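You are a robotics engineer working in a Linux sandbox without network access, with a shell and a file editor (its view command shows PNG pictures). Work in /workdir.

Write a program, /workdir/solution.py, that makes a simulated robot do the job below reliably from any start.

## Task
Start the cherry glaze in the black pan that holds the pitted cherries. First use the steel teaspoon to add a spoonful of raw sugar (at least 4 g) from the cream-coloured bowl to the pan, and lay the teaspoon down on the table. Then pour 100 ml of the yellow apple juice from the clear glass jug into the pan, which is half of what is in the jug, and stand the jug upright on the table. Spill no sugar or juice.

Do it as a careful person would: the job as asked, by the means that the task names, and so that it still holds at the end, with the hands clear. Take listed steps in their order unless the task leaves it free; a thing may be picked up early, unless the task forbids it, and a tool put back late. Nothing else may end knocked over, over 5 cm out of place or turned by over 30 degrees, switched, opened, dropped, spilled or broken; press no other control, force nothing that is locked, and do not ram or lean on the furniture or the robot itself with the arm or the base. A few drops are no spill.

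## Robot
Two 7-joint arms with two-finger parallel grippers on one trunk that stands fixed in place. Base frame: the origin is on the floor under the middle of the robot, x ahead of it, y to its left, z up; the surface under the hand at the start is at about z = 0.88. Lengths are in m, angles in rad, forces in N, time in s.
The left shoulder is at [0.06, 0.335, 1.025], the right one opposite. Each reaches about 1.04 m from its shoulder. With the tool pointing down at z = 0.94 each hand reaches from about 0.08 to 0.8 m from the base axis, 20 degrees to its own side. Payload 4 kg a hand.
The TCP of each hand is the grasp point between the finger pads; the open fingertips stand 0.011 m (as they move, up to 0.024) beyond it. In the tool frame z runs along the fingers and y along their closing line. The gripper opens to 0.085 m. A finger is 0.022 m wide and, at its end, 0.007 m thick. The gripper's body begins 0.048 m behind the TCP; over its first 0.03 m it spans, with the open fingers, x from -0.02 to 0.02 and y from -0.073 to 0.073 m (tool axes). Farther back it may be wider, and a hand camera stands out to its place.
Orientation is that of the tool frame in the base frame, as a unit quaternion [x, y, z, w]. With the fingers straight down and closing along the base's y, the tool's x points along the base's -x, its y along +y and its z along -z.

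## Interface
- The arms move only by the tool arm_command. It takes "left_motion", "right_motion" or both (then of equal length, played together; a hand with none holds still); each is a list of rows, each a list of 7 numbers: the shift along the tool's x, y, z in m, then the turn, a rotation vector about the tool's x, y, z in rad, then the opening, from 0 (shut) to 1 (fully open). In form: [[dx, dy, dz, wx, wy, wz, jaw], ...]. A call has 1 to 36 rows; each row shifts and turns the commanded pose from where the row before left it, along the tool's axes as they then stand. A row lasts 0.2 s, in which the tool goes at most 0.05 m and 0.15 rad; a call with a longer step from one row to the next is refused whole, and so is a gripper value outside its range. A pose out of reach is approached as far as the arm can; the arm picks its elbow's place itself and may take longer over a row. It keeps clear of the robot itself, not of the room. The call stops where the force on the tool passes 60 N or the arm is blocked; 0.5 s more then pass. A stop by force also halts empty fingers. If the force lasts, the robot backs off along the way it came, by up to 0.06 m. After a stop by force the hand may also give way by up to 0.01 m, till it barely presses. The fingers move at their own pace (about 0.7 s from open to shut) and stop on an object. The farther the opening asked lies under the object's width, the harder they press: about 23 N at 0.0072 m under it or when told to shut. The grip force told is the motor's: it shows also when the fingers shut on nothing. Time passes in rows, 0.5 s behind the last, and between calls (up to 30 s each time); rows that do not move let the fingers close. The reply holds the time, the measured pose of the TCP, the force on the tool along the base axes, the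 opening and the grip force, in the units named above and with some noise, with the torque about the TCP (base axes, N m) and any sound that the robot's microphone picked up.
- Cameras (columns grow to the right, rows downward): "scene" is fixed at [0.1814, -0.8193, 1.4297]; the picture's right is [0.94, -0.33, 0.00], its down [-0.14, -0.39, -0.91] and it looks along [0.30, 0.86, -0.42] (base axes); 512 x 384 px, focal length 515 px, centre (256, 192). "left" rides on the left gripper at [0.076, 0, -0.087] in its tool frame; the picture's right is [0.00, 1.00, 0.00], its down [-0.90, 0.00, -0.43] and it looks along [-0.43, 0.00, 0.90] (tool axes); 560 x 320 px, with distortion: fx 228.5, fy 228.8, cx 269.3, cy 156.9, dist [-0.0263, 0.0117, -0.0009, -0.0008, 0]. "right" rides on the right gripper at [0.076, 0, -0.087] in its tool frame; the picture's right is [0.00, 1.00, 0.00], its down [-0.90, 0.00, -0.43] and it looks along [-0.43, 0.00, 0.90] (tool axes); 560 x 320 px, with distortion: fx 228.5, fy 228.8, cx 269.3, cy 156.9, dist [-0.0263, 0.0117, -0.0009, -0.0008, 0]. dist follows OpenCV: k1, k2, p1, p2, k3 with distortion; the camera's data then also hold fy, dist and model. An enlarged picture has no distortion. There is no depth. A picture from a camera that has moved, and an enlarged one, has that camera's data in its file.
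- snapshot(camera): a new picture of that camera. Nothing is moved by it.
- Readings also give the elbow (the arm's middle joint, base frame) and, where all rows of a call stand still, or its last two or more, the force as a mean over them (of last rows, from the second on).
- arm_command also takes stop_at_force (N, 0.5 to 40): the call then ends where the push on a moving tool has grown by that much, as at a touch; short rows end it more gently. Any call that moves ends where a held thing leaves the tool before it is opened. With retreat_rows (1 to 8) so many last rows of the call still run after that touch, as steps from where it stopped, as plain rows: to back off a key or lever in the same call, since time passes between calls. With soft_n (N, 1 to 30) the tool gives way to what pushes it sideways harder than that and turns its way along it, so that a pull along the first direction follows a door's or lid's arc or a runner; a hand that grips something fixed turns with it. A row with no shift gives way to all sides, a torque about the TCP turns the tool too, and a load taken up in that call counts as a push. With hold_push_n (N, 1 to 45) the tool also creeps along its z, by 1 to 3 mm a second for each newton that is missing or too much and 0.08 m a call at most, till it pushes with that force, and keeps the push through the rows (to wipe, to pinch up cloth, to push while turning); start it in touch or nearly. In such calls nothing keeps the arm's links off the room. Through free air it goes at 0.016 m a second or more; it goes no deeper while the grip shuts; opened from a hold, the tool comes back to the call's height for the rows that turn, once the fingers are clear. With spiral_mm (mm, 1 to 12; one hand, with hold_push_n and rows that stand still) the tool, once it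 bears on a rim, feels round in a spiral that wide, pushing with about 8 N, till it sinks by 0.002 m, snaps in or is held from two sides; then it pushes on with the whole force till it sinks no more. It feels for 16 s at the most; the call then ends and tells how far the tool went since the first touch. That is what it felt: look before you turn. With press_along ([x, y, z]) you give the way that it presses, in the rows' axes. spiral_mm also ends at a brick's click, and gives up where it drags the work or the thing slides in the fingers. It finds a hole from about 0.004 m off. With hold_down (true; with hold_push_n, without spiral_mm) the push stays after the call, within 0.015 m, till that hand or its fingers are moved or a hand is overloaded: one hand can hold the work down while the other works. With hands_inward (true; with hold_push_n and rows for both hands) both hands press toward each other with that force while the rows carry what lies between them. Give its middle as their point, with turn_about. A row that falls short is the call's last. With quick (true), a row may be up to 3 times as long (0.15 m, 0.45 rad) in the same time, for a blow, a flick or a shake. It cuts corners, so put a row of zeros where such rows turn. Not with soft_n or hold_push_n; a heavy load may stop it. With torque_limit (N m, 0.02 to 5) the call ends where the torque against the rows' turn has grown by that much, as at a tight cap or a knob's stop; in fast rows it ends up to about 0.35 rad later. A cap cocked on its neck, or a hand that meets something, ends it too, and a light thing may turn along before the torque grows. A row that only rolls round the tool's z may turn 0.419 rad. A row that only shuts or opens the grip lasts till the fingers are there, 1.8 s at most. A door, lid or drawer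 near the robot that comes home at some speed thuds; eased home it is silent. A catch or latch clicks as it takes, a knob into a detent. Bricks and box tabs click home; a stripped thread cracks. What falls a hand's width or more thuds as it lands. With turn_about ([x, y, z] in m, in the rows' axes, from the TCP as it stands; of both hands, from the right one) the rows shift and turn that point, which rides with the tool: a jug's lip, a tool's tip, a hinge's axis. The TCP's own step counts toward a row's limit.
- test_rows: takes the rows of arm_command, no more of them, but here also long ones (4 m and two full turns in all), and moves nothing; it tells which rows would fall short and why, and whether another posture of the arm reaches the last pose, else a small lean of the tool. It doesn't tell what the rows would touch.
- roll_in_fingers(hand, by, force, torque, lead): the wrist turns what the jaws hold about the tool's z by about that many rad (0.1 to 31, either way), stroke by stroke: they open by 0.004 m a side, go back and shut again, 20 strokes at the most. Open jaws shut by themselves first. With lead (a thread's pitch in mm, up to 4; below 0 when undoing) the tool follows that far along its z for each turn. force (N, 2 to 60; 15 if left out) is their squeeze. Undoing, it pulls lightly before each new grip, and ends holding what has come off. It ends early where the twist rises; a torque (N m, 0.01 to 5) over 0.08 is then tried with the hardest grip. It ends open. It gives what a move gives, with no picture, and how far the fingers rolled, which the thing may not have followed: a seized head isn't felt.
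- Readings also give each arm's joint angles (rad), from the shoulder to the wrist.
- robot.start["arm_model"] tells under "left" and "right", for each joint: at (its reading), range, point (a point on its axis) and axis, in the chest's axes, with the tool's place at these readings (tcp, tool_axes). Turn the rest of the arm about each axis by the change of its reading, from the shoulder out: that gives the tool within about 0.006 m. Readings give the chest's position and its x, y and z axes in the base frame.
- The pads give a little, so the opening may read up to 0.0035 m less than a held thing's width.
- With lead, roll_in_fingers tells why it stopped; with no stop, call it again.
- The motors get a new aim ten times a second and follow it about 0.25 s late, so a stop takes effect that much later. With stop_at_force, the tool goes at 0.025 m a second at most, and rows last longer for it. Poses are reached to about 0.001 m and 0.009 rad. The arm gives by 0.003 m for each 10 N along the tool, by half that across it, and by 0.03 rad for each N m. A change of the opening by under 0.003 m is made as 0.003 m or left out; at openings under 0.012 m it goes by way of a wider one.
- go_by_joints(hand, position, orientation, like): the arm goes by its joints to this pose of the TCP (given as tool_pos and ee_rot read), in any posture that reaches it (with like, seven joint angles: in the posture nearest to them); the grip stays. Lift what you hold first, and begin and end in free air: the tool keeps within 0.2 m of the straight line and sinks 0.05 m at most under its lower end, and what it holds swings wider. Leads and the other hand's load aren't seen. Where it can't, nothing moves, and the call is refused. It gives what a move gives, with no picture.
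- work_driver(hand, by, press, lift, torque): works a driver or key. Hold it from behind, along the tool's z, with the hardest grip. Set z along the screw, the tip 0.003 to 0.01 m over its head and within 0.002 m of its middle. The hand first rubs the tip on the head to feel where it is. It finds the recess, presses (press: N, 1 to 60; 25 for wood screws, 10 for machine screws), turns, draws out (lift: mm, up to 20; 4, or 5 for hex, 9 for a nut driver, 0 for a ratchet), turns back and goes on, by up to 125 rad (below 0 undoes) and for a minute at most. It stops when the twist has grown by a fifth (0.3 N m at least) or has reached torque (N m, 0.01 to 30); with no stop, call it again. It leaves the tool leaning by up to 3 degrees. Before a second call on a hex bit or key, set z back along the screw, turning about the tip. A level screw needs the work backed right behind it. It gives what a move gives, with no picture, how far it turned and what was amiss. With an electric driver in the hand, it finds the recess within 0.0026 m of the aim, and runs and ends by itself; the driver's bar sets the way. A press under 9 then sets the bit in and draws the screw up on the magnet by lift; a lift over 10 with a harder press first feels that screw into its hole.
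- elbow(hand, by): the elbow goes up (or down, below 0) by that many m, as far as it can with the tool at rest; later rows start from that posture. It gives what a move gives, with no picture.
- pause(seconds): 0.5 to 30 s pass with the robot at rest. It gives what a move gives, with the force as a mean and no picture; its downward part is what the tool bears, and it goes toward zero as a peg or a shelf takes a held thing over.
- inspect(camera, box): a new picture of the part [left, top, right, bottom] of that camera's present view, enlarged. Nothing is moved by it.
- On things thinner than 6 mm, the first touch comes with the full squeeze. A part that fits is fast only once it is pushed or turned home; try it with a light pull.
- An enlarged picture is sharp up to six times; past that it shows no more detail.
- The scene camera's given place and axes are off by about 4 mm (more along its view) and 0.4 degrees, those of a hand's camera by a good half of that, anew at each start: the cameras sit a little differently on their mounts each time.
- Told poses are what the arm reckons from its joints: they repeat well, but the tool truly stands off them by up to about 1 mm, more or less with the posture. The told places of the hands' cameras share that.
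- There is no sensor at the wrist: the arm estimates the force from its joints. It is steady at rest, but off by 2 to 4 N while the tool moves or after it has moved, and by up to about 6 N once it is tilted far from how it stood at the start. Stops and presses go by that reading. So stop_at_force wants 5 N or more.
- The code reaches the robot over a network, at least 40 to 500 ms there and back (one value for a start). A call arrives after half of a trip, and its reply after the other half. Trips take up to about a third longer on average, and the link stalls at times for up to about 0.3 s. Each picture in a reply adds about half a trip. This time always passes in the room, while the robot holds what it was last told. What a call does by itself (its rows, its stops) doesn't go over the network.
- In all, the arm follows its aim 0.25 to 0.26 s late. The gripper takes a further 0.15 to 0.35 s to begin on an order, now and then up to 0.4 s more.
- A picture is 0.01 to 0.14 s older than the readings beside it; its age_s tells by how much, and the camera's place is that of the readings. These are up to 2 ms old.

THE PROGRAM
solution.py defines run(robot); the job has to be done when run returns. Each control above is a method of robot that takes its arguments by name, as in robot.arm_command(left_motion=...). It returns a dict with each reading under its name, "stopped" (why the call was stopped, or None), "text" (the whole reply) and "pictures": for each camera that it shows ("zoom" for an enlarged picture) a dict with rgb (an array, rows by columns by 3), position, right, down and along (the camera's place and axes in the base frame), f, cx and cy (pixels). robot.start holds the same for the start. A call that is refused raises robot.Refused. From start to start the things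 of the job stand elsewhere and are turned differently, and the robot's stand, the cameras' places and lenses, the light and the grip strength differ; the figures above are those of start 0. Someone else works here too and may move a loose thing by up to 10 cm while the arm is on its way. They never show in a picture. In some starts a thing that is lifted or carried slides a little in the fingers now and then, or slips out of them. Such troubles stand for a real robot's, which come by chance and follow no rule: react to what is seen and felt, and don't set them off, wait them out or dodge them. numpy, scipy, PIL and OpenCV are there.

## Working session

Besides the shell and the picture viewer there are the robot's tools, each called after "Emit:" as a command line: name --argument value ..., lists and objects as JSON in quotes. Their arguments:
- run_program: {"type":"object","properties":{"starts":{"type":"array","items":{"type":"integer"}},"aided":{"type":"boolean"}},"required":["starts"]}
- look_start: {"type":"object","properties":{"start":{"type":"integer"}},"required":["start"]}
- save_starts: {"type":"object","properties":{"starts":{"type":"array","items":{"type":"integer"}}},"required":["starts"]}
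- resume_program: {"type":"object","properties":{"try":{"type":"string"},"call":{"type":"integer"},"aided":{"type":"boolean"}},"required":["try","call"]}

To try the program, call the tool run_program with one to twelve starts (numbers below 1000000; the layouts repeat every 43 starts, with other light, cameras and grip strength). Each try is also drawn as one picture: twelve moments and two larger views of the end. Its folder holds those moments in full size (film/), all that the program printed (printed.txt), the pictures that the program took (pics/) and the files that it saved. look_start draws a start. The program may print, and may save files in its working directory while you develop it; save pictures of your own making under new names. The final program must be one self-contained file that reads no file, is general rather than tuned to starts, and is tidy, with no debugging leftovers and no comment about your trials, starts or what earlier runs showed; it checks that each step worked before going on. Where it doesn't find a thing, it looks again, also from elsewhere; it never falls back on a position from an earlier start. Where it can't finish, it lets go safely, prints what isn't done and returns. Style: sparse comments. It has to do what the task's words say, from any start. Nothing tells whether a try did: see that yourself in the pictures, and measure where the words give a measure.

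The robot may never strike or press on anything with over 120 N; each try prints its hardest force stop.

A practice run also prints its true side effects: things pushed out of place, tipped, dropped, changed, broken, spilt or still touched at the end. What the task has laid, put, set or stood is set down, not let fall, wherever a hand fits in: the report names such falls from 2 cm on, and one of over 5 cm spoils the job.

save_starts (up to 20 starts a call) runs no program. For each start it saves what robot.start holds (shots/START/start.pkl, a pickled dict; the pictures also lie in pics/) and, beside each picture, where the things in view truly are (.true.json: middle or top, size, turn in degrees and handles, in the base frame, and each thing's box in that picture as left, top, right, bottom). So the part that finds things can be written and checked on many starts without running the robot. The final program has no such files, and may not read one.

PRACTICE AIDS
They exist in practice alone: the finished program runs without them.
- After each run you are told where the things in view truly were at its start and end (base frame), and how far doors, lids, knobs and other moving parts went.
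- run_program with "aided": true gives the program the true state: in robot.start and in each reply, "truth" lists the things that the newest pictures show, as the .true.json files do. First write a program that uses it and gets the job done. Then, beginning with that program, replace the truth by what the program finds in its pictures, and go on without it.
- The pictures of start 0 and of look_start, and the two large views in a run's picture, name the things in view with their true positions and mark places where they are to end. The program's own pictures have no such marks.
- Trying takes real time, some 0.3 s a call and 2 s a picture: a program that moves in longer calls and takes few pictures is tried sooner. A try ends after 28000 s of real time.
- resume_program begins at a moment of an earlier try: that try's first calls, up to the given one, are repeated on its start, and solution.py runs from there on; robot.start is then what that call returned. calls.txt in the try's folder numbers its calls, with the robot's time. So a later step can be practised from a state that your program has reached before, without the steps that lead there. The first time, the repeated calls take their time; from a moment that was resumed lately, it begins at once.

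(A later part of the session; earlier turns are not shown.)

View /workdir/v/a.png

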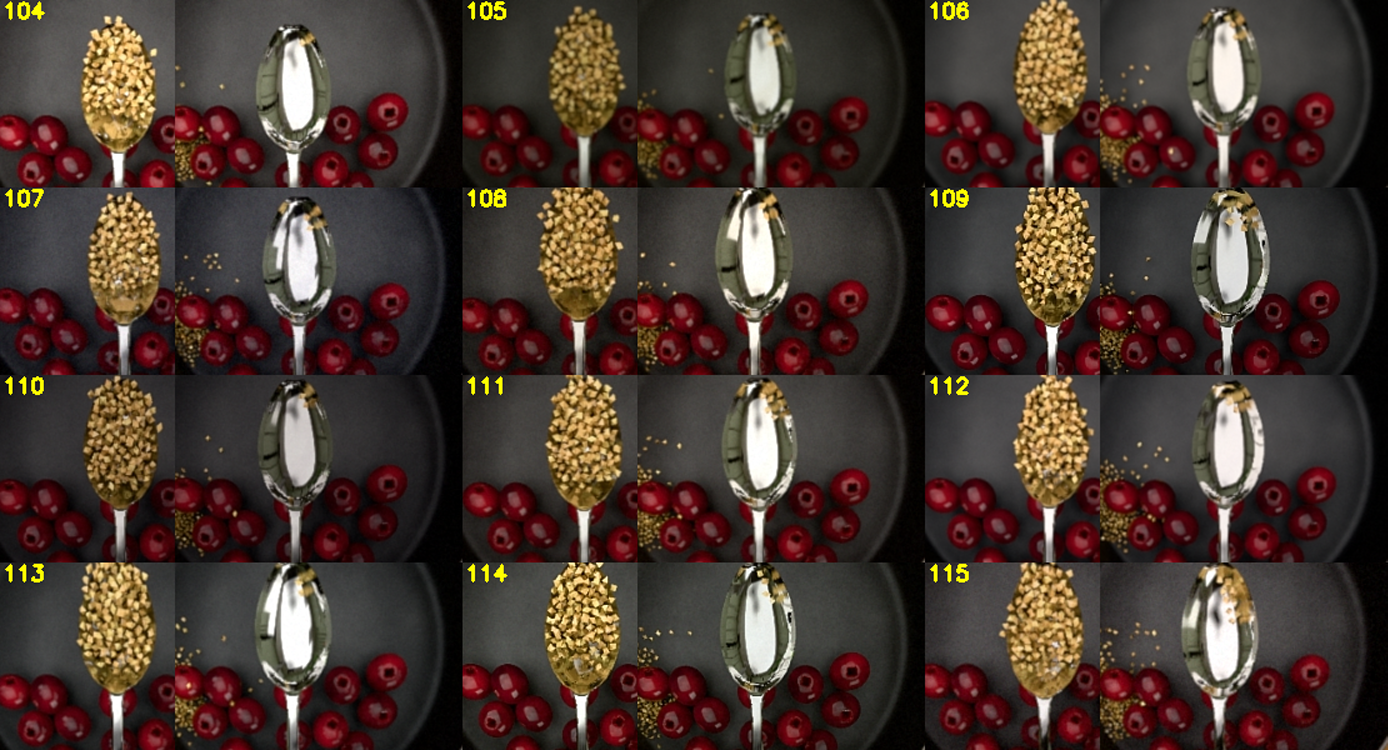

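```bash
cd /workdir && cmp solution.py dev/final_v1.py && echo same && wc -l solution.py && grep -n "open(\|imwrite\|truth\|pickle\|np.load" solution.py; sed -n 1,140p solution.py
```

```text
same
900 solution.py
"""Cherry glaze: a teaspoon of sugar into the pan, then 100 ml of apple juice from the jug."""
import cv2
import numpy as np
from scipy.optimize import least_squares
from scipy.spatial.transform import Rotation

TABLE = 0.88
UP = np.array([0.0, 0.0, 1.0])
rad = np.radians

# Shapes of the things (m), each from its own foot on the table.
PAN_R, PAN_H, PAN_REACH = 0.1025, 0.055, 0.295
BOWL_R, BOWL_H = 0.054, 0.049
SPOON = np.array([  # along (towards the head), half width, height
    [-0.070, 0.0025, 0.003], [-0.066, 0.0045, 0.0025], [-0.055, 0.0045, 0.002], [-0.040, 0.0042, 0.0035],
    [-0.020, 0.0034, 0.007], [0.000, 0.0025, 0.011], [0.016, 0.0022, 0.013], [0.022, 0.0028, 0.012],
    [0.025, 0.0048, 0.011], [0.029, 0.0095, 0.010], [0.033, 0.0120, 0.010], [0.039, 0.0137, 0.010],
    [0.045, 0.0144, 0.010], [0.051, 0.0137, 0.010], [0.057, 0.0121, 0.010], [0.063, 0.0089, 0.010],
    [0.067, 0.0057, 0.010], [0.070, 0.0025, 0.010]])
SPOON_GRIP, SPOON_HEAD = np.array([-0.024, 0, 0.005]), np.array([0.045, 0, 0.010])
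SPOON_TIP, SPOON_EDGE = np.array([0.070, 0, 0.0095]), np.array([0.058, -0.011, 0.010])
JUG_R, JUG_H = 0.042, 0.135
JUG_INSIDE = np.array([[0.005, 0.039], [0.085, 0.039], [0.100, 0.037], [0.117, 0.0345], [0.135, 0.0375]])  # height, radius
JUG_MIDDLE, JUG_LIP, JUG_GRIP = np.array([-0.0115, 0, 0.068]), np.array([0.0535, 0, 0.134]), np.array([-0.049, 0, 0.084])
NECK_DEPTH = 0.003  # juice that stands over the neck when the stream thins out
ML_PER_M, ML_PER_M_SEEN = 4600.0, 4050.0  # from above, through the glass, the level seems to fall faster
JUG_ML, POUR_ML = 200.0, 100.0


def rx(a):
    return Rotation.from_rotvec([a, 0, 0]).as_matrix()


def ry(a):
    return Rotation.from_rotvec([0, a, 0]).as_matrix()


def rz(a):
    return Rotation.from_rotvec([0, 0, a]).as_matrix()


def heading(a):
    return np.stack([np.cos(a), np.sin(a), np.zeros_like(a)], -1)


def wrap(a):
    return (a + np.pi) % (2 * np.pi) - np.pi


def on_table(xy, height=0.0):
    return np.array([xy[0], xy[1], TABLE + height])


def ramp(x, low, high):
    return np.clip((x - low) / (high - low), 0, 1)


# ---------------------------------------------------------------- pictures

def wood_colour(rgb):
    """Log colour of the table top, the reference for this camera's cast and brightness."""
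    log = np.log(rgb.reshape(-1, 3) + 4.0)
    g, b = log[:, 1] - log[:, 0], log[:, 2] - log[:, 0]
    wood = (g < -0.15) & (g > -0.8) & (b < g - 0.3) & (log[:, 0] > 3.9)
    return np.median(log[wood], 0) if wood.mean() > 0.02 else np.log([170.0, 115.0, 58.0])


class View:
    """A picture with its camera. Colours are logs relative to the wood: green/red, blue/red, lightness."""

    def __init__(self, picture, wood, hand=None):
        self.cam = picture
        self.eye = np.array(picture["position"], float)
        self.axes = np.array([picture["right"], picture["down"], picture["along"]], float)
        log = np.log(cv2.GaussianBlur(picture["rgb"].astype(np.float32), (0, 0), 0.6) + 4) - np.float32(wood)
        self.green, self.blue, self.light = log[..., 1] - log[..., 0], log[..., 2] - log[..., 0], log[..., 1].copy()
        self.white = np.log(259) - wood[1]
        self.clear = np.ones(log.shape[:2], np.float32)
        if hand is not None:
            self.hide_fingers(*hand)

    def hide_fingers(self, p, R, gap):
        tip = 0.012 + 0.013 * np.sqrt(max(0.0, 1 - (gap / 0.085) ** 2))
        cuts = [(0.0125, gap / 2 - 0.001, gap / 2 + 0.010, tip), (0.013, gap / 2 - 0.001, gap / 2 + 0.017, tip - 0.032),
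                (0.018, gap / 2 - 0.002, gap / 2 + 0.028, tip - 0.046), (0.02, 0.0, 0.065, -0.055)]
        for side in (-1, 1):
            for pair in zip(cuts, cuts[1:]):
                corners = [[x, side * y, z] for w, a, b, z in pair for x in (-w, w) for y in (a, b)]
                hull = cv2.convexHull(self.project(p + np.array(corners) @ R.T).clip(-5000, 5000).astype(np.int32))
                cv2.fillConvexPoly(self.clear, hull, 0.0)

    def project(self, points):
        q = (np.asarray(points) - self.eye) @ self.axes.T
        depth = np.maximum(q[..., 2], 1e-3)
        x, y = q[..., 0] / depth, q[..., 1] / depth
        if self.cam.get("dist") is not None:
            k1, k2, p1, p2, k3 = self.cam["dist"]
            r = np.minimum(x * x + y * y, 3.0)
            g = 1 + r * (k1 + r * (k2 + r * k3))
            x, y = x * g + 2 * p1 * x * y + p2 * (r + 2 * x * x), y * g + p1 * (r + 2 * y * y) + 2 * p2 * x * y
        f = self.cam["f"]
        return np.stack([self.cam["cx"] + f * x, self.cam["cy"] + self.cam.get("fy", f) * y], -1)

    def sample(self, image, points):
        """Values of an image at an (n, m, 3) array of points, and where these are in sight."""
        uv = (self.project(points).clip(-1e4, 1e4) - 0.5).astype(np.float32)
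        values = cv2.remap(image.astype(np.float32, copy=False), uv, None, cv2.INTER_LINEAR)
        return values, cv2.remap(self.clear, uv, None, cv2.INTER_LINEAR) > 0.99


def fit_outline(view, image, outline, guess, spans, prior=None):
    """Moves outline(params) -> (points, outward normals) onto the falling edges of an image.
    Returns the parameters and the share of the outline in sight that lies on an edge."""
    params = np.array(guess, float)
    for span in spans:
        points, normals = outline(params)
        steps = np.linspace(-1.3 * span, 1.3 * span, 53)
        values, seen = view.sample(image, points[:, None] + steps[:, None] * normals[:, None])
        drop = cv2.filter2D(values, -1, np.float32([[1, 2, 3, 3, 3, 0, -3, -3, -3, -2, -1]]) / 12)[:, 6:-6]
        good = seen.all(1) & (drop.max(1) > 0.1)
        if good.sum() < 8:
            return params, 0.0
        peak = np.maximum(drop - 0.8 * drop.max(1, keepdims=True), 0) + 1e-9
        peak *= np.abs(np.arange(41) - drop.argmax(1)[:, None]) <= 6
        edges = view.project(points + (peak @ steps[6:-6] / peak.sum(1))[:, None] * normals)
        along = view.project(points + 1e-4 * np.cross(UP, normals)) - view.project(points)
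        across = along[:, ::-1] * [1, -1] / np.linalg.norm(along, axis=1, keepdims=True)
        weight = np.minimum(drop.max(1) / np.median(drop.max(1)[good]), 1.0) * good
        start = params

        def misses(q):
            return ((view.project(outline(q)[0]) - edges) * across).sum(1)

        def costs(q):
            miss = misses(q)
            return np.r_[weight * miss / (1 + (miss / 0.7) ** 2) ** 0.35, prior(q) if prior else q - start]

        params = least_squares(costs, start, x_scale="jac", max_nfev=12).x
    close = np.abs(misses(params)) < 1 + 15 * np.linalg.norm(along, axis=1)
    return params, np.sum(good & close) / max(seen.all(1).sum(), 0.5 * len(points))
```

Emit:
run_program --starts '[116,117,118,119,120,121,122,123,124,125,126,127]' --aided false

```text
start 116: the program ran to its end; ended at 225 s after 144 calls; force stops 0; side effects: none; picture: runs/034_start116/film.png
truly, at the start (base frame, m): teaspoon middle [0.558, 0.302, 0.887], turned -137.0 degrees; cream sugar bowl middle [0.66, 0.15, 0.905], turned -90.0 degrees; black pan middle [0.58, -0.145, 0.933], turned -90.0 degrees; wooden table top [0.7, 0.0, 0.88], turned -90.0 degrees; glass juice jug middle [0.68, -0.313, 0.948], turned -90.0 degrees; pitted cherry middle [0.537, -0.007, 0.895], turned -30.0 degrees; pitted cherry middle [0.555, 0.014, 0.895], turned 32.0 degrees; pitted cherry middle [0.527, -0.029, 0.895], turned -2.0 degrees; pitted cherry middle [0.569, -0.002, 0.895], turned -103.0 degrees; pitted cherry middle [0.581, 0.021, 0.895], turned -51.0 degrees; pitted cherry middle [0.555, -0.028, 0.895], turned -78.0 degrees; pitted cherry middle [0.594, -0.004, 0.895], turned 180.0 degrees; pitted cherry middle [0.586, -0.031, 0.896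], turned -159.0 degrees; pitted cherry middle [0.613, 0.013, 0.895], turned -143.0 degrees; pitted cherry middle [0.618, -0.026, 0.895], turned 127.0 degrees; pitted cherry middle [0.633, -0.002, 0.895], turned 102.0 degrees
truly, at the end (base frame, m): teaspoon middle [0.56, 0.302, 0.887], turned -106.0 degrees; cream sugar bowl middle [0.659, 0.145, 0.905], turned -91.0 degrees; black pan middle [0.58, -0.145, 0.933], turned -90.0 degrees; wooden table top [0.7, 0.0, 0.88], turned -90.0 degrees; glass juice jug middle [0.678, -0.31, 0.948], turned -92.0 degrees; lime middle [0.85, -0.395, 0.924], turned -87.0 degrees; lime middle [0.883, -0.342, 0.925], turned -92.0 degrees; lime middle [0.864, -0.471, 0.925], turned -90.0 degrees; green apple middle [0.911, -0.415, 0.935], turned -90.0 degrees; pitted cherry middle [0.643, -0.105, 0.895], turned -143.0 degrees; pitted cherry middle [0.519, -0.104, 0.896], turned -119.0 degrees; green apple middle [0.959, -0.348, 0.936], turned -90.0 degrees; lime middle [0.964, -0.437, 0.961], turned -75.0 degrees; pitted cherry middle [0.644, -0.061, 0.895], turned 151.0 degrees; green apple middle [0.946, -0.492, 0.934], turned -90.0 degrees; pitted cherry middle [0.61, -0.056, 0.895], turned 102.0 degrees
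Done, with 101 ml of juice poured

start 117: the program ran to its end; ended at 204 s after 124 calls; force stops 0; side effects: none; picture: runs/034_start117/film.png
truly, at the start (base frame, m): teaspoon middle [0.48, 0.346, 0.887], turned -147.0 degrees; cream sugar bowl middle [0.61, 0.2, 0.905], turned -90.0 degrees; black pan middle [0.53, -0.095, 0.933], turned -90.0 degrees; wooden table top [0.65, 0.05, 0.88], turned -90.0 degrees; glass juice jug middle [0.63, -0.263, 0.948], turned -90.0 degrees; pitted cherry middle [0.477, 0.021, 0.895], turned -2.0 degrees; pitted cherry middle [0.487, 0.043, 0.895], turned -30.0 degrees; pitted cherry middle [0.505, 0.064, 0.895], turned 32.0 degrees; pitted cherry middle [0.505, 0.022, 0.895], turned -78.0 degrees; pitted cherry middle [0.531, 0.071, 0.895], turned -51.0 degrees; pitted cherry middle [0.519, 0.048, 0.895], turned -103.0 degrees; pitted cherry middle [0.536, 0.019, 0.896], turned -159.0 degrees; pitted cherry middle [0.544, 0.046, 0.895], turned 180.0 degrees; pitted cherry middle [0.577, 0.003, 0.895], turned 81.0 degrees; pitted cherry middle [0.563, 0.063, 0.895], turned -143.0 degrees; pitted cherry middle [0.568, 0.024, 0.895], turned 127.0 degrees
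truly, at the end (base frame, m): teaspoon middle [0.468, 0.351, 0.887], turned -107.0 degrees; cream sugar bowl middle [0.609, 0.198, 0.905], turned -91.0 degrees; black pan middle [0.53, -0.095, 0.933], turned -90.0 degrees; wooden table top [0.65, 0.05, 0.88], turned -90.0 degrees; glass juice jug middle [0.631, -0.262, 0.948], turned -92.0 degrees; lime middle [0.8, -0.345, 0.924], turned -87.0 degrees; lime middle [0.833, -0.292, 0.925], turned -92.0 degrees; lime middle [0.814, -0.421, 0.925], turned -90.0 degrees; green apple middle [0.861, -0.365, 0.935], turned -90.0 degrees; pitted cherry middle [0.599, -0.043, 0.895], turned 18.0 degrees; pitted cherry middle [0.526, -0.048, 0.897], turned -79.0 degrees; green apple middle [0.909, -0.298, 0.936], turned -90.0 degrees; lime middle [0.914, -0.387, 0.961], turned -75.0 degrees; red cherry middle [0.705, 0.343, 0.896], turned 160.0 degrees; green apple middle [0.896, -0.442, 0.934], turned -90.0 degrees; red cherry middle [0.711, 0.317, 0.896], turned -149.0 degrees
Trouble: the teaspoon has slipped in the fingers
Done, with 102 ml of juice poured

start 118: the program ran to its end; ended at 162 s after 100 calls; force stops 0; side effects: none; picture: runs/034_start118/film.png
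truly, at the start (base frame, m): teaspoon middle [0.402, 0.319, 0.887], turned -41.0 degrees; cream sugar bowl middle [0.56, 0.25, 0.905], turned -90.0 degrees; black pan middle [0.48, -0.045, 0.933], turned -90.0 degrees; wooden table top [0.6, 0.1, 0.88], turned -90.0 degrees; glass juice jug middle [0.58, -0.213, 0.948], turned -90.0 degrees; pitted cherry middle [0.455, 0.114, 0.895], turned 32.0 degrees; pitted cherry middle [0.481, 0.121, 0.895], turned -51.0 degrees; pitted cherry middle [0.437, 0.093, 0.895], turned -30.0 degrees; pitted cherry middle [0.469, 0.098, 0.895], turned -103.0 degrees; pitted cherry middle [0.427, 0.072, 0.895], turned -2.0 degrees; pitted cherry middle [0.513, 0.113, 0.895], turned -143.0 degrees; pitted cherry middle [0.494, 0.096, 0.895], turned 180.0 degrees; pitted cherry middle [0.455, 0.072, 0.895], turned -78.0 degrees; pitted cherry middle [0.486, 0.069, 0.896], turned -159.0 degrees; pitted cherry middle [0.533, 0.098, 0.895], turned 102.0 degrees; pitted cherry middle [0.518, 0.074, 0.895], turned 127.0 degrees
truly, at the end (base frame, m): teaspoon middle [0.409, 0.336, 0.887], turned -105.0 degrees; cream sugar bowl middle [0.56, 0.25, 0.905], turned -90.0 degrees; black pan middle [0.48, -0.045, 0.933], turned -90.0 degrees; wooden table top [0.6, 0.1, 0.88], turned -90.0 degrees; glass juice jug middle [0.583, -0.211, 0.948], turned -90.0 degrees; lime middle [0.75, -0.294, 0.924], turned -87.0 degrees; lime middle [0.784, -0.242, 0.925], turned -92.0 degrees; lime middle [0.764, -0.371, 0.925], turned -90.0 degrees; green apple middle [0.811, -0.315, 0.935], turned -90.0 degrees; red cherry middle [0.655, 0.393, 0.896], turned 160.0 degrees; red cherry middle [0.661, 0.367, 0.896], turned -149.0 degrees; red cherry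 middle [0.673, 0.413, 0.896], turned 110.0 degrees; pitted cherry middle [0.443, -0.019, 0.897], turned 160.0 degrees; pitted cherry middle [0.494, 0.0, 0.895], turned -122.0 degrees; red cherry middle [0.685, 0.384, 0.896], turned -100.0 degrees; white cherry bowl middle [0.685, 0.385, 0.901], turned -90.0 degrees
Done, with 100 ml of juice poured

start 119: the program ran to its end; ended at 455 s after 325 calls; force stops 0; side effects: spilled 16 ml or g; something was spilt; picture: runs/034_start119/film.png
truly, at the start (base frame, m): teaspoon middle [0.473, 0.289, 0.887], turned -159.0 degrees; cream sugar bowl middle [0.61, 0.25, 0.905], turned -90.0 degrees; black pan middle [0.53, -0.045, 0.933], turned -90.0 degrees; wooden table top [0.65, 0.1, 0.88], turned -90.0 degrees; glass juice jug middle [0.63, -0.213, 0.948], turned -90.0 degrees; pitted cherry middle [0.477, 0.071, 0.895], turned -2.0 degrees; pitted cherry middle [0.505, 0.072, 0.895], turned -78.0 degrees; pitted cherry middle [0.487, 0.093, 0.895], turned -30.0 degrees; pitted cherry middle [0.505, 0.114, 0.895], turned 32.0 degrees; pitted cherry middle [0.536, 0.069, 0.896], turned -159.0 degrees; pitted cherry middle [0.519, 0.098, 0.895], turned -103.0 degrees; pitted cherry middle [0.531, 0.121, 0.895], turned -51.0 degrees; pitted cherry middle [0.577, 0.053, 0.895], turned 81.0 degrees; pitted cherry middle [0.544, 0.096, 0.895], turned 180.0 degrees; pitted cherry middle [0.568, 0.074, 0.895], turned 127.0 degrees; pitted cherry middle [0.6, 0.046, 0.895], turned 153.0 degrees
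truly, at the end (base frame, m): teaspoon middle [0.442, 0.379, 0.887], turned -105.0 degrees; cream sugar bowl middle [0.61, 0.25, 0.905], turned -90.0 degrees; black pan middle [0.53, -0.045, 0.933], turned -90.0 degrees; wooden table top [0.65, 0.1, 0.88], turned -90.0 degrees; glass juice jug middle [0.623, -0.114, 0.948], turned -78.0 degrees; pitted cherry middle [0.56, -0.031, 0.895], turned -165.0 degrees; pitted cherry middle [0.527, -0.037, 0.897], turned 161.0 degrees; pitted cherry middle [0.583, -0.01, 0.895], turned 34.0 degrees; pitted cherry middle [0.541, -0.014, 0.895], turned 100.0 degrees; pitted cherry middle [0.583, 0.021, 0.895], turned 157.0 degrees; pitted cherry middle [0.471, -0.004, 0.895], turned -48.0 degrees; lime middle [0.8, -0.295, 0.924], turned -87.0 degrees; pitted cherry middle [0.536, 0.038, 0.895], turned -151.0 degrees; pitted cherry middle [0.584, 0.051, 0.895], turned 108.0 degrees; lime middle [0.833, -0.242, 0.925], turned -92.0 degrees; green apple middle [0.861, -0.315, 0.935], turned -90.0 degrees
Trouble: the jug has slid in the fingers
Trouble: the jug has slid in the fingers
Trouble: the jug has slid in the fingers
Done, with 123 ml of juice poured

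start 120: the program ran to its end; ended at 152 s after 94 calls; force stops 0; side effects: none; picture: runs/034_start120/film.png
truly, at the start (base frame, m): teaspoon middle [0.459, 0.252, 0.887], turned 133.0 degrees; cream sugar bowl middle [0.66, 0.2, 0.905], turned -90.0 degrees; black pan middle [0.58, -0.095, 0.933], turned -90.0 degrees; wooden table top [0.7, 0.05, 0.88], turned -90.0 degrees; glass juice jug middle [0.68, -0.263, 0.948], turned -90.0 degrees; pitted cherry middle [0.527, 0.021, 0.895], turned -2.0 degrees; pitted cherry middle [0.555, 0.064, 0.895], turned 32.0 degrees; pitted cherry middle [0.537, 0.043, 0.895], turned -30.0 degrees; pitted cherry middle [0.555, 0.022, 0.895], turned -78.0 degrees; pitted cherry middle [0.581, 0.071, 0.895], turned -51.0 degrees; pitted cherry middle [0.569, 0.048, 0.895], turned -103.0 degrees; pitted cherry middle [0.586, 0.019, 0.896], turned -159.0 degrees; pitted cherry middle [0.594, 0.046, 0.895], turned 180.0 degrees; pitted cherry middle [0.613, 0.063, 0.895], turned -143.0 degrees; pitted cherry middle [0.627, 0.003, 0.895], turned 81.0 degrees; pitted cherry middle [0.618, 0.024, 0.895], turned 127.0 degrees
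truly, at the end (base frame, m): teaspoon middle [0.495, 0.248, 0.887], turned -105.0 degrees; cream sugar bowl middle [0.659, 0.197, 0.905], turned -90.0 degrees; black pan middle [0.58, -0.095, 0.933], turned -90.0 degrees; wooden table top [0.7, 0.05, 0.88], turned -90.0 degrees; glass juice jug middle [0.68, -0.26, 0.948], turned -90.0 degrees; lime middle [0.85, -0.345, 0.924], turned -87.0 degrees; lime middle [0.883, -0.292, 0.925], turned -92.0 degrees; lime middle [0.864, -0.421, 0.925], turned -90.0 degrees; green apple middle [0.911, -0.365, 0.935], turned -90.0 degrees; pitted cherry middle [0.589, -0.046, 0.895], turned -62.0 degrees; pitted cherry middle [0.645, -0.03, 0.895], turned -127.0 degrees; green apple middle [0.959, -0.298, 0.936], turned -90.0 degrees; lime middle [0.964, -0.387, 0.961], turned -75.0 degrees; green apple middle [0.946, -0.442, 0.934], turned -90.0 degrees; pitted cherry middle [0.583, -0.012, 0.895], turned 163.0 degrees; lime middle [0.977, -0.228, 0.926], turned -93.0 degrees
Done, with 104 ml of juice poured

start 121: the program ran to its end; ended at 180 s after 105 calls; force stops 0; side effects: none; picture: runs/034_start121/film.png
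truly, at the start (base frame, m): teaspoon middle [0.457, 0.362, 0.887], turned 139.0 degrees; cream sugar bowl middle [0.61, 0.2, 0.905], turned -90.0 degrees; black pan middle [0.53, -0.095, 0.933], turned -90.0 degrees; wooden table top [0.65, 0.05, 0.88], turned -90.0 degrees; glass juice jug middle [0.63, -0.263, 0.948], turned -90.0 degrees; pitted cherry middle [0.477, 0.021, 0.895], turned -2.0 degrees; pitted cherry middle [0.505, 0.064, 0.895], turned 32.0 degrees; pitted cherry middle [0.505, 0.022, 0.895], turned -78.0 degrees; pitted cherry middle [0.487, 0.043, 0.895], turned -30.0 degrees; pitted cherry middle [0.531, 0.071, 0.895], turned -51.0 degrees; pitted cherry middle [0.519, 0.048, 0.895], turned -103.0 degrees; pitted cherry middle [0.536, 0.019, 0.896], turned -159.0 degrees; pitted cherry middle [0.563, 0.063, 0.895], turned -143.0 degrees; pitted cherry middle [0.544, 0.046, 0.895], turned 180.0 degrees; pitted cherry middle [0.577, 0.003, 0.895], turned 81.0 degrees; pitted cherry middle [0.568, 0.024, 0.895], turned 127.0 degrees
truly, at the end (base frame, m): teaspoon middle [0.477, 0.494, 0.887], turned -105.0 degrees; cream sugar bowl middle [0.609, 0.197, 0.905], turned -91.0 degrees; black pan middle [0.53, -0.095, 0.933], turned -90.0 degrees; wooden table top [0.65, 0.05, 0.88], turned -90.0 degrees; glass juice jug middle [0.628, -0.261, 0.948], turned -92.0 degrees; lime middle [0.8, -0.345, 0.924], turned -87.0 degrees; lime middle [0.833, -0.292, 0.925], turned -92.0 degrees; lime middle [0.814, -0.421, 0.925], turned -90.0 degrees; green apple middle [0.861, -0.365, 0.935], turned -90.0 degrees; pitted cherry middle [0.591, -0.038, 0.895], turned 127.0 degrees; lime middle [0.914, -0.387, 0.961], turned -75.0 degrees; green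 apple middle [0.909, -0.298, 0.936], turned -90.0 degrees; red cherry middle [0.705, 0.343, 0.896], turned 160.0 degrees; green apple middle [0.896, -0.442, 0.934], turned -90.0 degrees; red cherry middle [0.711, 0.317, 0.896], turned -149.0 degrees; red cherry middle [0.723, 0.363, 0.896], turned 110.0 degrees
Done, with 101 ml of juice poured

start 122: the program ran to its end; ended at 166 s after 93 calls; force stops 0; side effects: none; picture: runs/034_start122/film.png
truly, at the start (base frame, m): teaspoon middle [0.408, 0.325, 0.887], turned 17.0 degrees; cream sugar bowl middle [0.56, 0.15, 0.905], turned -90.0 degrees; black pan middle [0.48, -0.145, 0.933], turned -90.0 degrees; wooden table top [0.6, 0.0, 0.88], turned -90.0 degrees; glass juice jug middle [0.58, -0.313, 0.948], turned -90.0 degrees; pitted cherry middle [0.455, 0.014, 0.895], turned 32.0 degrees; pitted cherry middle [0.437, -0.007, 0.895], turned -30.0 degrees; pitted cherry middle [0.427, -0.029, 0.895], turned -2.0 degrees; pitted cherry middle [0.481, 0.021, 0.895], turned -51.0 degrees; pitted cherry middle [0.469, -0.002, 0.895], turned -103.0 degrees; pitted cherry middle [0.455, -0.028, 0.895], turned -78.0 degrees; pitted cherry middle [0.494, -0.004, 0.895], turned 180.0 degrees; pitted cherry middle [0.513, 0.013, 0.895], turned -143.0 degrees; pitted cherry middle [0.486, -0.031, 0.896], turned -159.0 degrees; pitted cherry middle [0.533, -0.002, 0.895], turned 102.0 degrees; pitted cherry middle [0.527, -0.047, 0.895], turned 81.0 degrees
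truly, at the end (base frame, m): teaspoon middle [0.412, 0.328, 0.887], turned -106.0 degrees; cream sugar bowl middle [0.559, 0.146, 0.905], turned -91.0 degrees; black pan middle [0.48, -0.145, 0.933], turned -90.0 degrees; wooden table top [0.6, 0.0, 0.88], turned -90.0 degrees; glass juice jug middle [0.578, -0.309, 0.948], turned -90.0 degrees; lime middle [0.75, -0.395, 0.924], turned -87.0 degrees; lime middle [0.783, -0.342, 0.925], turned -92.0 degrees; lime middle [0.764, -0.471, 0.925], turned -90.0 degrees; green apple middle [0.811, -0.415, 0.935], turned -90.0 degrees; steel stone dish middle [0.655, 0.44, 0.895], turned -90.0 degrees; pitted cherry middle [0.511, -0.095, 0.897], turned 159.0 degrees; pitted cherry middle [0.435, -0.117, 0.895], turned 131.0 degrees; pitted cherry middle [0.549, -0.09, 0.896], turned 168.0 degrees; red cherry middle [0.655, 0.293, 0.896], turned 160.0 degrees; red cherry middle [0.673, 0.313, 0.896], turned 110.0 degrees; green apple middle [0.859, -0.348, 0.936], turned -90.0 degrees
Done, with 103 ml of juice poured

start 123: the program ran to its end; ended at 155 s after 90 calls; force stops 0; side effects: none; picture: runs/034_start123/film.png
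truly, at the start (base frame, m): teaspoon middle [0.404, 0.337, 0.887], turned -46.0 degrees; cream sugar bowl middle [0.548, 0.149, 0.905], turned 4.0 degrees; black pan middle [0.53, -0.145, 0.933], turned -90.0 degrees; wooden table top [0.65, 0.0, 0.88], turned -90.0 degrees; glass juice jug middle [0.63, -0.313, 0.948], turned -90.0 degrees; pitted cherry middle [0.505, 0.014, 0.895], turned 32.0 degrees; pitted cherry middle [0.531, 0.021, 0.895], turned -51.0 degrees; pitted cherry middle [0.487, -0.007, 0.895], turned -30.0 degrees; pitted cherry middle [0.519, -0.002, 0.895], turned -103.0 degrees; pitted cherry middle [0.477, -0.029, 0.895], turned -2.0 degrees; pitted cherry middle [0.563, 0.013, 0.895], turned -143.0 degrees; pitted cherry middle [0.544, -0.004, 0.895], turned 180.0 degrees; pitted cherry middle [0.505, -0.028, 0.895], turned -78.0 degrees; pitted cherry middle [0.536, -0.031, 0.896], turned -159.0 degrees; pitted cherry middle [0.583, -0.002, 0.895], turned 102.0 degrees; pitted cherry middle [0.568, -0.026, 0.895], turned 127.0 degrees
truly, at the end (base frame, m): teaspoon middle [0.446, 0.335, 0.887], turned -105.0 degrees; cream sugar bowl middle [0.547, 0.145, 0.905], turned 4.0 degrees; black pan middle [0.53, -0.145, 0.933], turned -90.0 degrees; wooden table top [0.65, 0.0, 0.88], turned -90.0 degrees; glass juice jug middle [0.631, -0.31, 0.948], turned -92.0 degrees; lime middle [0.8, -0.395, 0.924], turned -87.0 degrees; lime middle [0.833, -0.342, 0.925], turned -92.0 degrees; lime middle [0.814, -0.471, 0.925], turned -90.0 degrees; green apple middle [0.861, -0.415, 0.935], turned -90.0 degrees; pitted cherry middle [0.487, -0.12, 0.896], turned -52.0 degrees; pitted cherry middle [0.589, -0.086, 0.896], turned 141.0 degrees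; green apple middle [0.909, -0.348, 0.936], turned -90.0 degrees; lime middle [0.914, -0.437, 0.961], turned -75.0 degrees; pitted cherry middle [0.463, -0.105, 0.895], turned 150.0 degrees; steel stone dish middle [0.705, 0.44, 0.895], turned -90.0 degrees; green apple middle [0.896, -0.492, 0.934], turned -90.0 degrees
Done, with 107 ml of juice poured

start 124: the program ran to its end; ended at 238 s after 144 calls; force stops 0; side effects: none; picture: runs/034_start124/film.png
truly, at the start (base frame, m): teaspoon middle [0.422, 0.277, 0.887], turned -56.0 degrees; cream sugar bowl middle [0.61, 0.15, 0.905], turned -90.0 degrees; black pan middle [0.53, -0.145, 0.933], turned -90.0 degrees; wooden table top [0.65, 0.0, 0.88], turned -90.0 degrees; glass juice jug middle [0.63, -0.313, 0.948], turned -90.0 degrees; pitted cherry middle [0.505, 0.014, 0.895], turned 32.0 degrees; pitted cherry middle [0.531, 0.021, 0.895], turned -51.0 degrees; pitted cherry middle [0.477, -0.029, 0.895], turned -2.0 degrees; pitted cherry middle [0.487, -0.007, 0.895], turned -30.0 degrees; pitted cherry middle [0.505, -0.028, 0.895], turned -78.0 degrees; pitted cherry middle [0.519, -0.002, 0.895], turned -103.0 degrees; pitted cherry middle [0.536, -0.031, 0.896], turned -159.0 degrees; pitted cherry middle [0.563, 0.013, 0.895], turned -143.0 degrees; pitted cherry middle [0.544, -0.004, 0.895], turned 180.0 degrees; pitted cherry middle [0.577, -0.047, 0.895], turned 81.0 degrees; pitted cherry middle [0.583, -0.002, 0.895], turned 102.0 degrees
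truly, at the end (base frame, m): teaspoon middle [0.447, 0.276, 0.887], turned -106.0 degrees; cream sugar bowl middle [0.609, 0.148, 0.905], turned -91.0 degrees; black pan middle [0.53, -0.145, 0.933], turned -90.0 degrees; wooden table top [0.65, 0.0, 0.88], turned -90.0 degrees; glass juice jug middle [0.631, -0.307, 0.948], turned -94.0 degrees; lime middle [0.8, -0.395, 0.924], turned -87.0 degrees; lime middle [0.833, -0.342, 0.925], turned -92.0 degrees; lime middle [0.814, -0.471, 0.925], turned -90.0 degrees; pitted cherry middle [0.569, -0.125, 0.896], turned 9.0 degrees; green apple middle [0.861, -0.415, 0.935], turned -90.0 degrees; pitted cherry middle [0.5, -0.128, 0.895], turned 29.0 degrees; pitted cherry middle [0.589, -0.084, 0.896], turned 50.0 degrees; green apple middle [0.909, -0.348, 0.936], turned -90.0 degrees; lime middle [0.914, -0.437, 0.961], turned -75.0 degrees; steel stone dish middle [0.705, 0.44, 0.895], turned -90.0 degrees; cherry stone middle [0.704, 0.418, 0.887], turned -168.0 degrees
Done, with 98 ml of juice poured

start 125: the program ran to its end; ended at 147 s after 91 calls; force stops 0; side effects: none; picture: runs/034_start125/film.png
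truly, at the start (base frame, m): teaspoon middle [0.405, 0.239, 0.887], turned -68.0 degrees; cream sugar bowl middle [0.548, 0.199, 0.905], turned 86.0 degrees; black pan middle [0.53, -0.095, 0.933], turned -90.0 degrees; wooden table top [0.65, 0.05, 0.88], turned -90.0 degrees; glass juice jug middle [0.63, -0.263, 0.948], turned -90.0 degrees; pitted cherry middle [0.505, 0.064, 0.895], turned 32.0 degrees; pitted cherry middle [0.487, 0.043, 0.895], turned -30.0 degrees; pitted cherry middle [0.531, 0.071, 0.895], turned -51.0 degrees; pitted cherry middle [0.519, 0.048, 0.895], turned -103.0 degrees; pitted cherry middle [0.477, 0.021, 0.895], turned -2.0 degrees; pitted cherry middle [0.505, 0.022, 0.895], turned -78.0 degrees; pitted cherry middle [0.544, 0.046, 0.895], turned 180.0 degrees; pitted cherry middle [0.563, 0.063, 0.895], turned -143.0 degrees; pitted cherry middle [0.536, 0.019, 0.896], turned -159.0 degrees; pitted cherry middle [0.583, 0.048, 0.895], turned 102.0 degrees; pitted cherry middle [0.568, 0.024, 0.895], turned 127.0 degrees
truly, at the end (base frame, m): teaspoon middle [0.447, 0.331, 0.887], turned -105.0 degrees; cream sugar bowl middle [0.547, 0.194, 0.905], turned 87.0 degrees; black pan middle [0.53, -0.095, 0.933], turned -90.0 degrees; wooden table top [0.65, 0.05, 0.88], turned -90.0 degrees; glass juice jug middle [0.628, -0.261, 0.948], turned -90.0 degrees; lime middle [0.8, -0.345, 0.924], turned -87.0 degrees; lime middle [0.833, -0.292, 0.925], turned -92.0 degrees; lime middle [0.814, -0.421, 0.925], turned -90.0 degrees; green apple middle [0.861, -0.365, 0.935], turned -90.0 degrees; pitted cherry middle [0.578, -0.07, 0.895], turned 41.0 degrees; green apple middle [0.909, -0.298, 0.936], turned -90.0 degrees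; lime middle [0.914, -0.387, 0.961], turned -75.0 degrees; red cherry middle [0.705, 0.343, 0.896], turned 160.0 degrees; green apple middle [0.896, -0.442, 0.934], turned -90.0 degrees; pitted cherry middle [0.586, -0.009, 0.895], turned 176.0 degrees; red cherry middle [0.711, 0.317, 0.896], turned -149.0 degrees
Done, with 101 ml of juice poured

start 126: the program ran to its end; ended at 142 s after 90 calls; force stops 0; side effects: none; picture: runs/034_start126/film.png
truly, at the start (base frame, m): teaspoon middle [0.417, 0.42, 0.887], turned -55.0 degrees; cream sugar bowl middle [0.61, 0.25, 0.905], turned -90.0 degrees; black pan middle [0.53, -0.045, 0.933], turned -90.0 degrees; wooden table top [0.65, 0.1, 0.88], turned -90.0 degrees; glass juice jug middle [0.63, -0.213, 0.948], turned -90.0 degrees; pitted cherry middle [0.477, 0.071, 0.895], turned -2.0 degrees; pitted cherry middle [0.505, 0.072, 0.895], turned -78.0 degrees; pitted cherry middle [0.487, 0.093, 0.895], turned -30.0 degrees; pitted cherry middle [0.536, 0.069, 0.896], turned -159.0 degrees; pitted cherry middle [0.519, 0.098, 0.895], turned -103.0 degrees; pitted cherry middle [0.505, 0.114, 0.895], turned 32.0 degrees; pitted cherry middle [0.577, 0.053, 0.895], turned 81.0 degrees; pitted cherry middle [0.544, 0.096, 0.895], turned 180.0 degrees; pitted cherry middle [0.568, 0.074, 0.895], turned 127.0 degrees; pitted cherry middle [0.531, 0.121, 0.895], turned -51.0 degrees; pitted cherry middle [0.6, 0.046, 0.895], turned 153.0 degrees
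truly, at the end (base frame, m): teaspoon middle [0.446, 0.422, 0.887], turned -105.0 degrees; cream sugar bowl middle [0.609, 0.248, 0.905], turned -91.0 degrees; black pan middle [0.53, -0.045, 0.933], turned -90.0 degrees; wooden table top [0.65, 0.1, 0.88], turned -90.0 degrees; glass juice jug middle [0.629, -0.212, 0.948], turned -90.0 degrees; lime middle [0.8, -0.295, 0.924], turned -87.0 degrees; lime middle [0.833, -0.242, 0.925], turned -92.0 degrees; lime middle [0.814, -0.371, 0.925], turned -90.0 degrees; green apple middle [0.861, -0.315, 0.935], turned -90.0 degrees; pitted cherry middle [0.563, -0.002, 0.896], turned -138.0 degrees; pitted cherry middle [0.604, 0.007, 0.896], turned -15.0 degrees; green apple middle [0.909, -0.248, 0.936], turned -90.0 degrees; lime middle [0.914, -0.337, 0.961], turned -75.0 degrees; red cherry middle [0.705, 0.393, 0.896], turned 160.0 degrees; red cherry middle [0.711, 0.367, 0.896], turned -149.0 degrees; green apple middle [0.896, -0.392, 0.934], turned -90.0 degrees
Done, with 108 ml of juice poured

start 127: the program ran to its end; ended at 332 s after 168 calls; force stops 0; side effects: none; picture: runs/034_start127/film.png
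truly, at the start (base frame, m): teaspoon middle [0.405, 0.408, 0.887], turned 148.0 degrees; cream sugar bowl middle [0.56, 0.25, 0.905], turned -90.0 degrees; black pan middle [0.48, -0.045, 0.933], turned -90.0 degrees; wooden table top [0.6, 0.1, 0.88], turned -90.0 degrees; glass juice jug middle [0.58, -0.213, 0.948], turned -90.0 degrees; pitted cherry middle [0.427, 0.071, 0.895], turned -2.0 degrees; pitted cherry middle [0.455, 0.072, 0.895], turned -78.0 degrees; pitted cherry middle [0.437, 0.093, 0.895], turned -30.0 degrees; pitted cherry middle [0.486, 0.069, 0.896], turned -159.0 degrees; pitted cherry middle [0.469, 0.098, 0.895], turned -103.0 degrees; pitted cherry middle [0.527, 0.053, 0.895], turned 81.0 degrees; pitted cherry middle [0.455, 0.114, 0.895], turned 32.0 degrees; pitted cherry middle [0.494, 0.096, 0.895], turned 180.0 degrees; pitted cherry middle [0.518, 0.074, 0.895], turned 127.0 degrees; pitted cherry middle [0.55, 0.046, 0.895], turned 153.0 degrees; pitted cherry middle [0.481, 0.121, 0.895], turned -51.0 degrees
truly, at the end (base frame, m): teaspoon middle [0.461, 0.507, 0.887], turned -105.0 degrees; cream sugar bowl middle [0.559, 0.247, 0.905], turned -90.0 degrees; black pan middle [0.48, -0.045, 0.933], turned -90.0 degrees; wooden table top [0.6, 0.1, 0.88], turned -90.0 degrees; glass juice jug middle [0.565, -0.22, 0.948], turned -107.0 degrees; lime middle [0.75, -0.295, 0.924], turned -87.0 degrees; lime middle [0.764, -0.371, 0.925], turned -90.0 degrees; lime middle [0.783, -0.242, 0.925], turned -92.0 degrees; pitted cherry middle [0.484, -0.035, 0.895], turned 7.0 degrees; red cherry middle [0.655, 0.393, 0.896], turned 160.0 degrees; pitted cherry middle [0.451, -0.03, 0.895], turned 160.0 degrees; red cherry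 middle [0.661, 0.367, 0.896], turned -149.0 degrees; green apple middle [0.811, -0.315, 0.935], turned -90.0 degrees; red cherry middle [0.673, 0.413, 0.896], turned 110.0 degrees; pitted cherry middle [0.543, -0.005, 0.895], turned 62.0 degrees; red cherry middle [0.685, 0.384, 0.896], turned -100.0 degrees
Trouble: the teaspoon has slipped in the fingers
Trouble: the jug has slid in the fingers
Done, with 105 ml of juice poured
```

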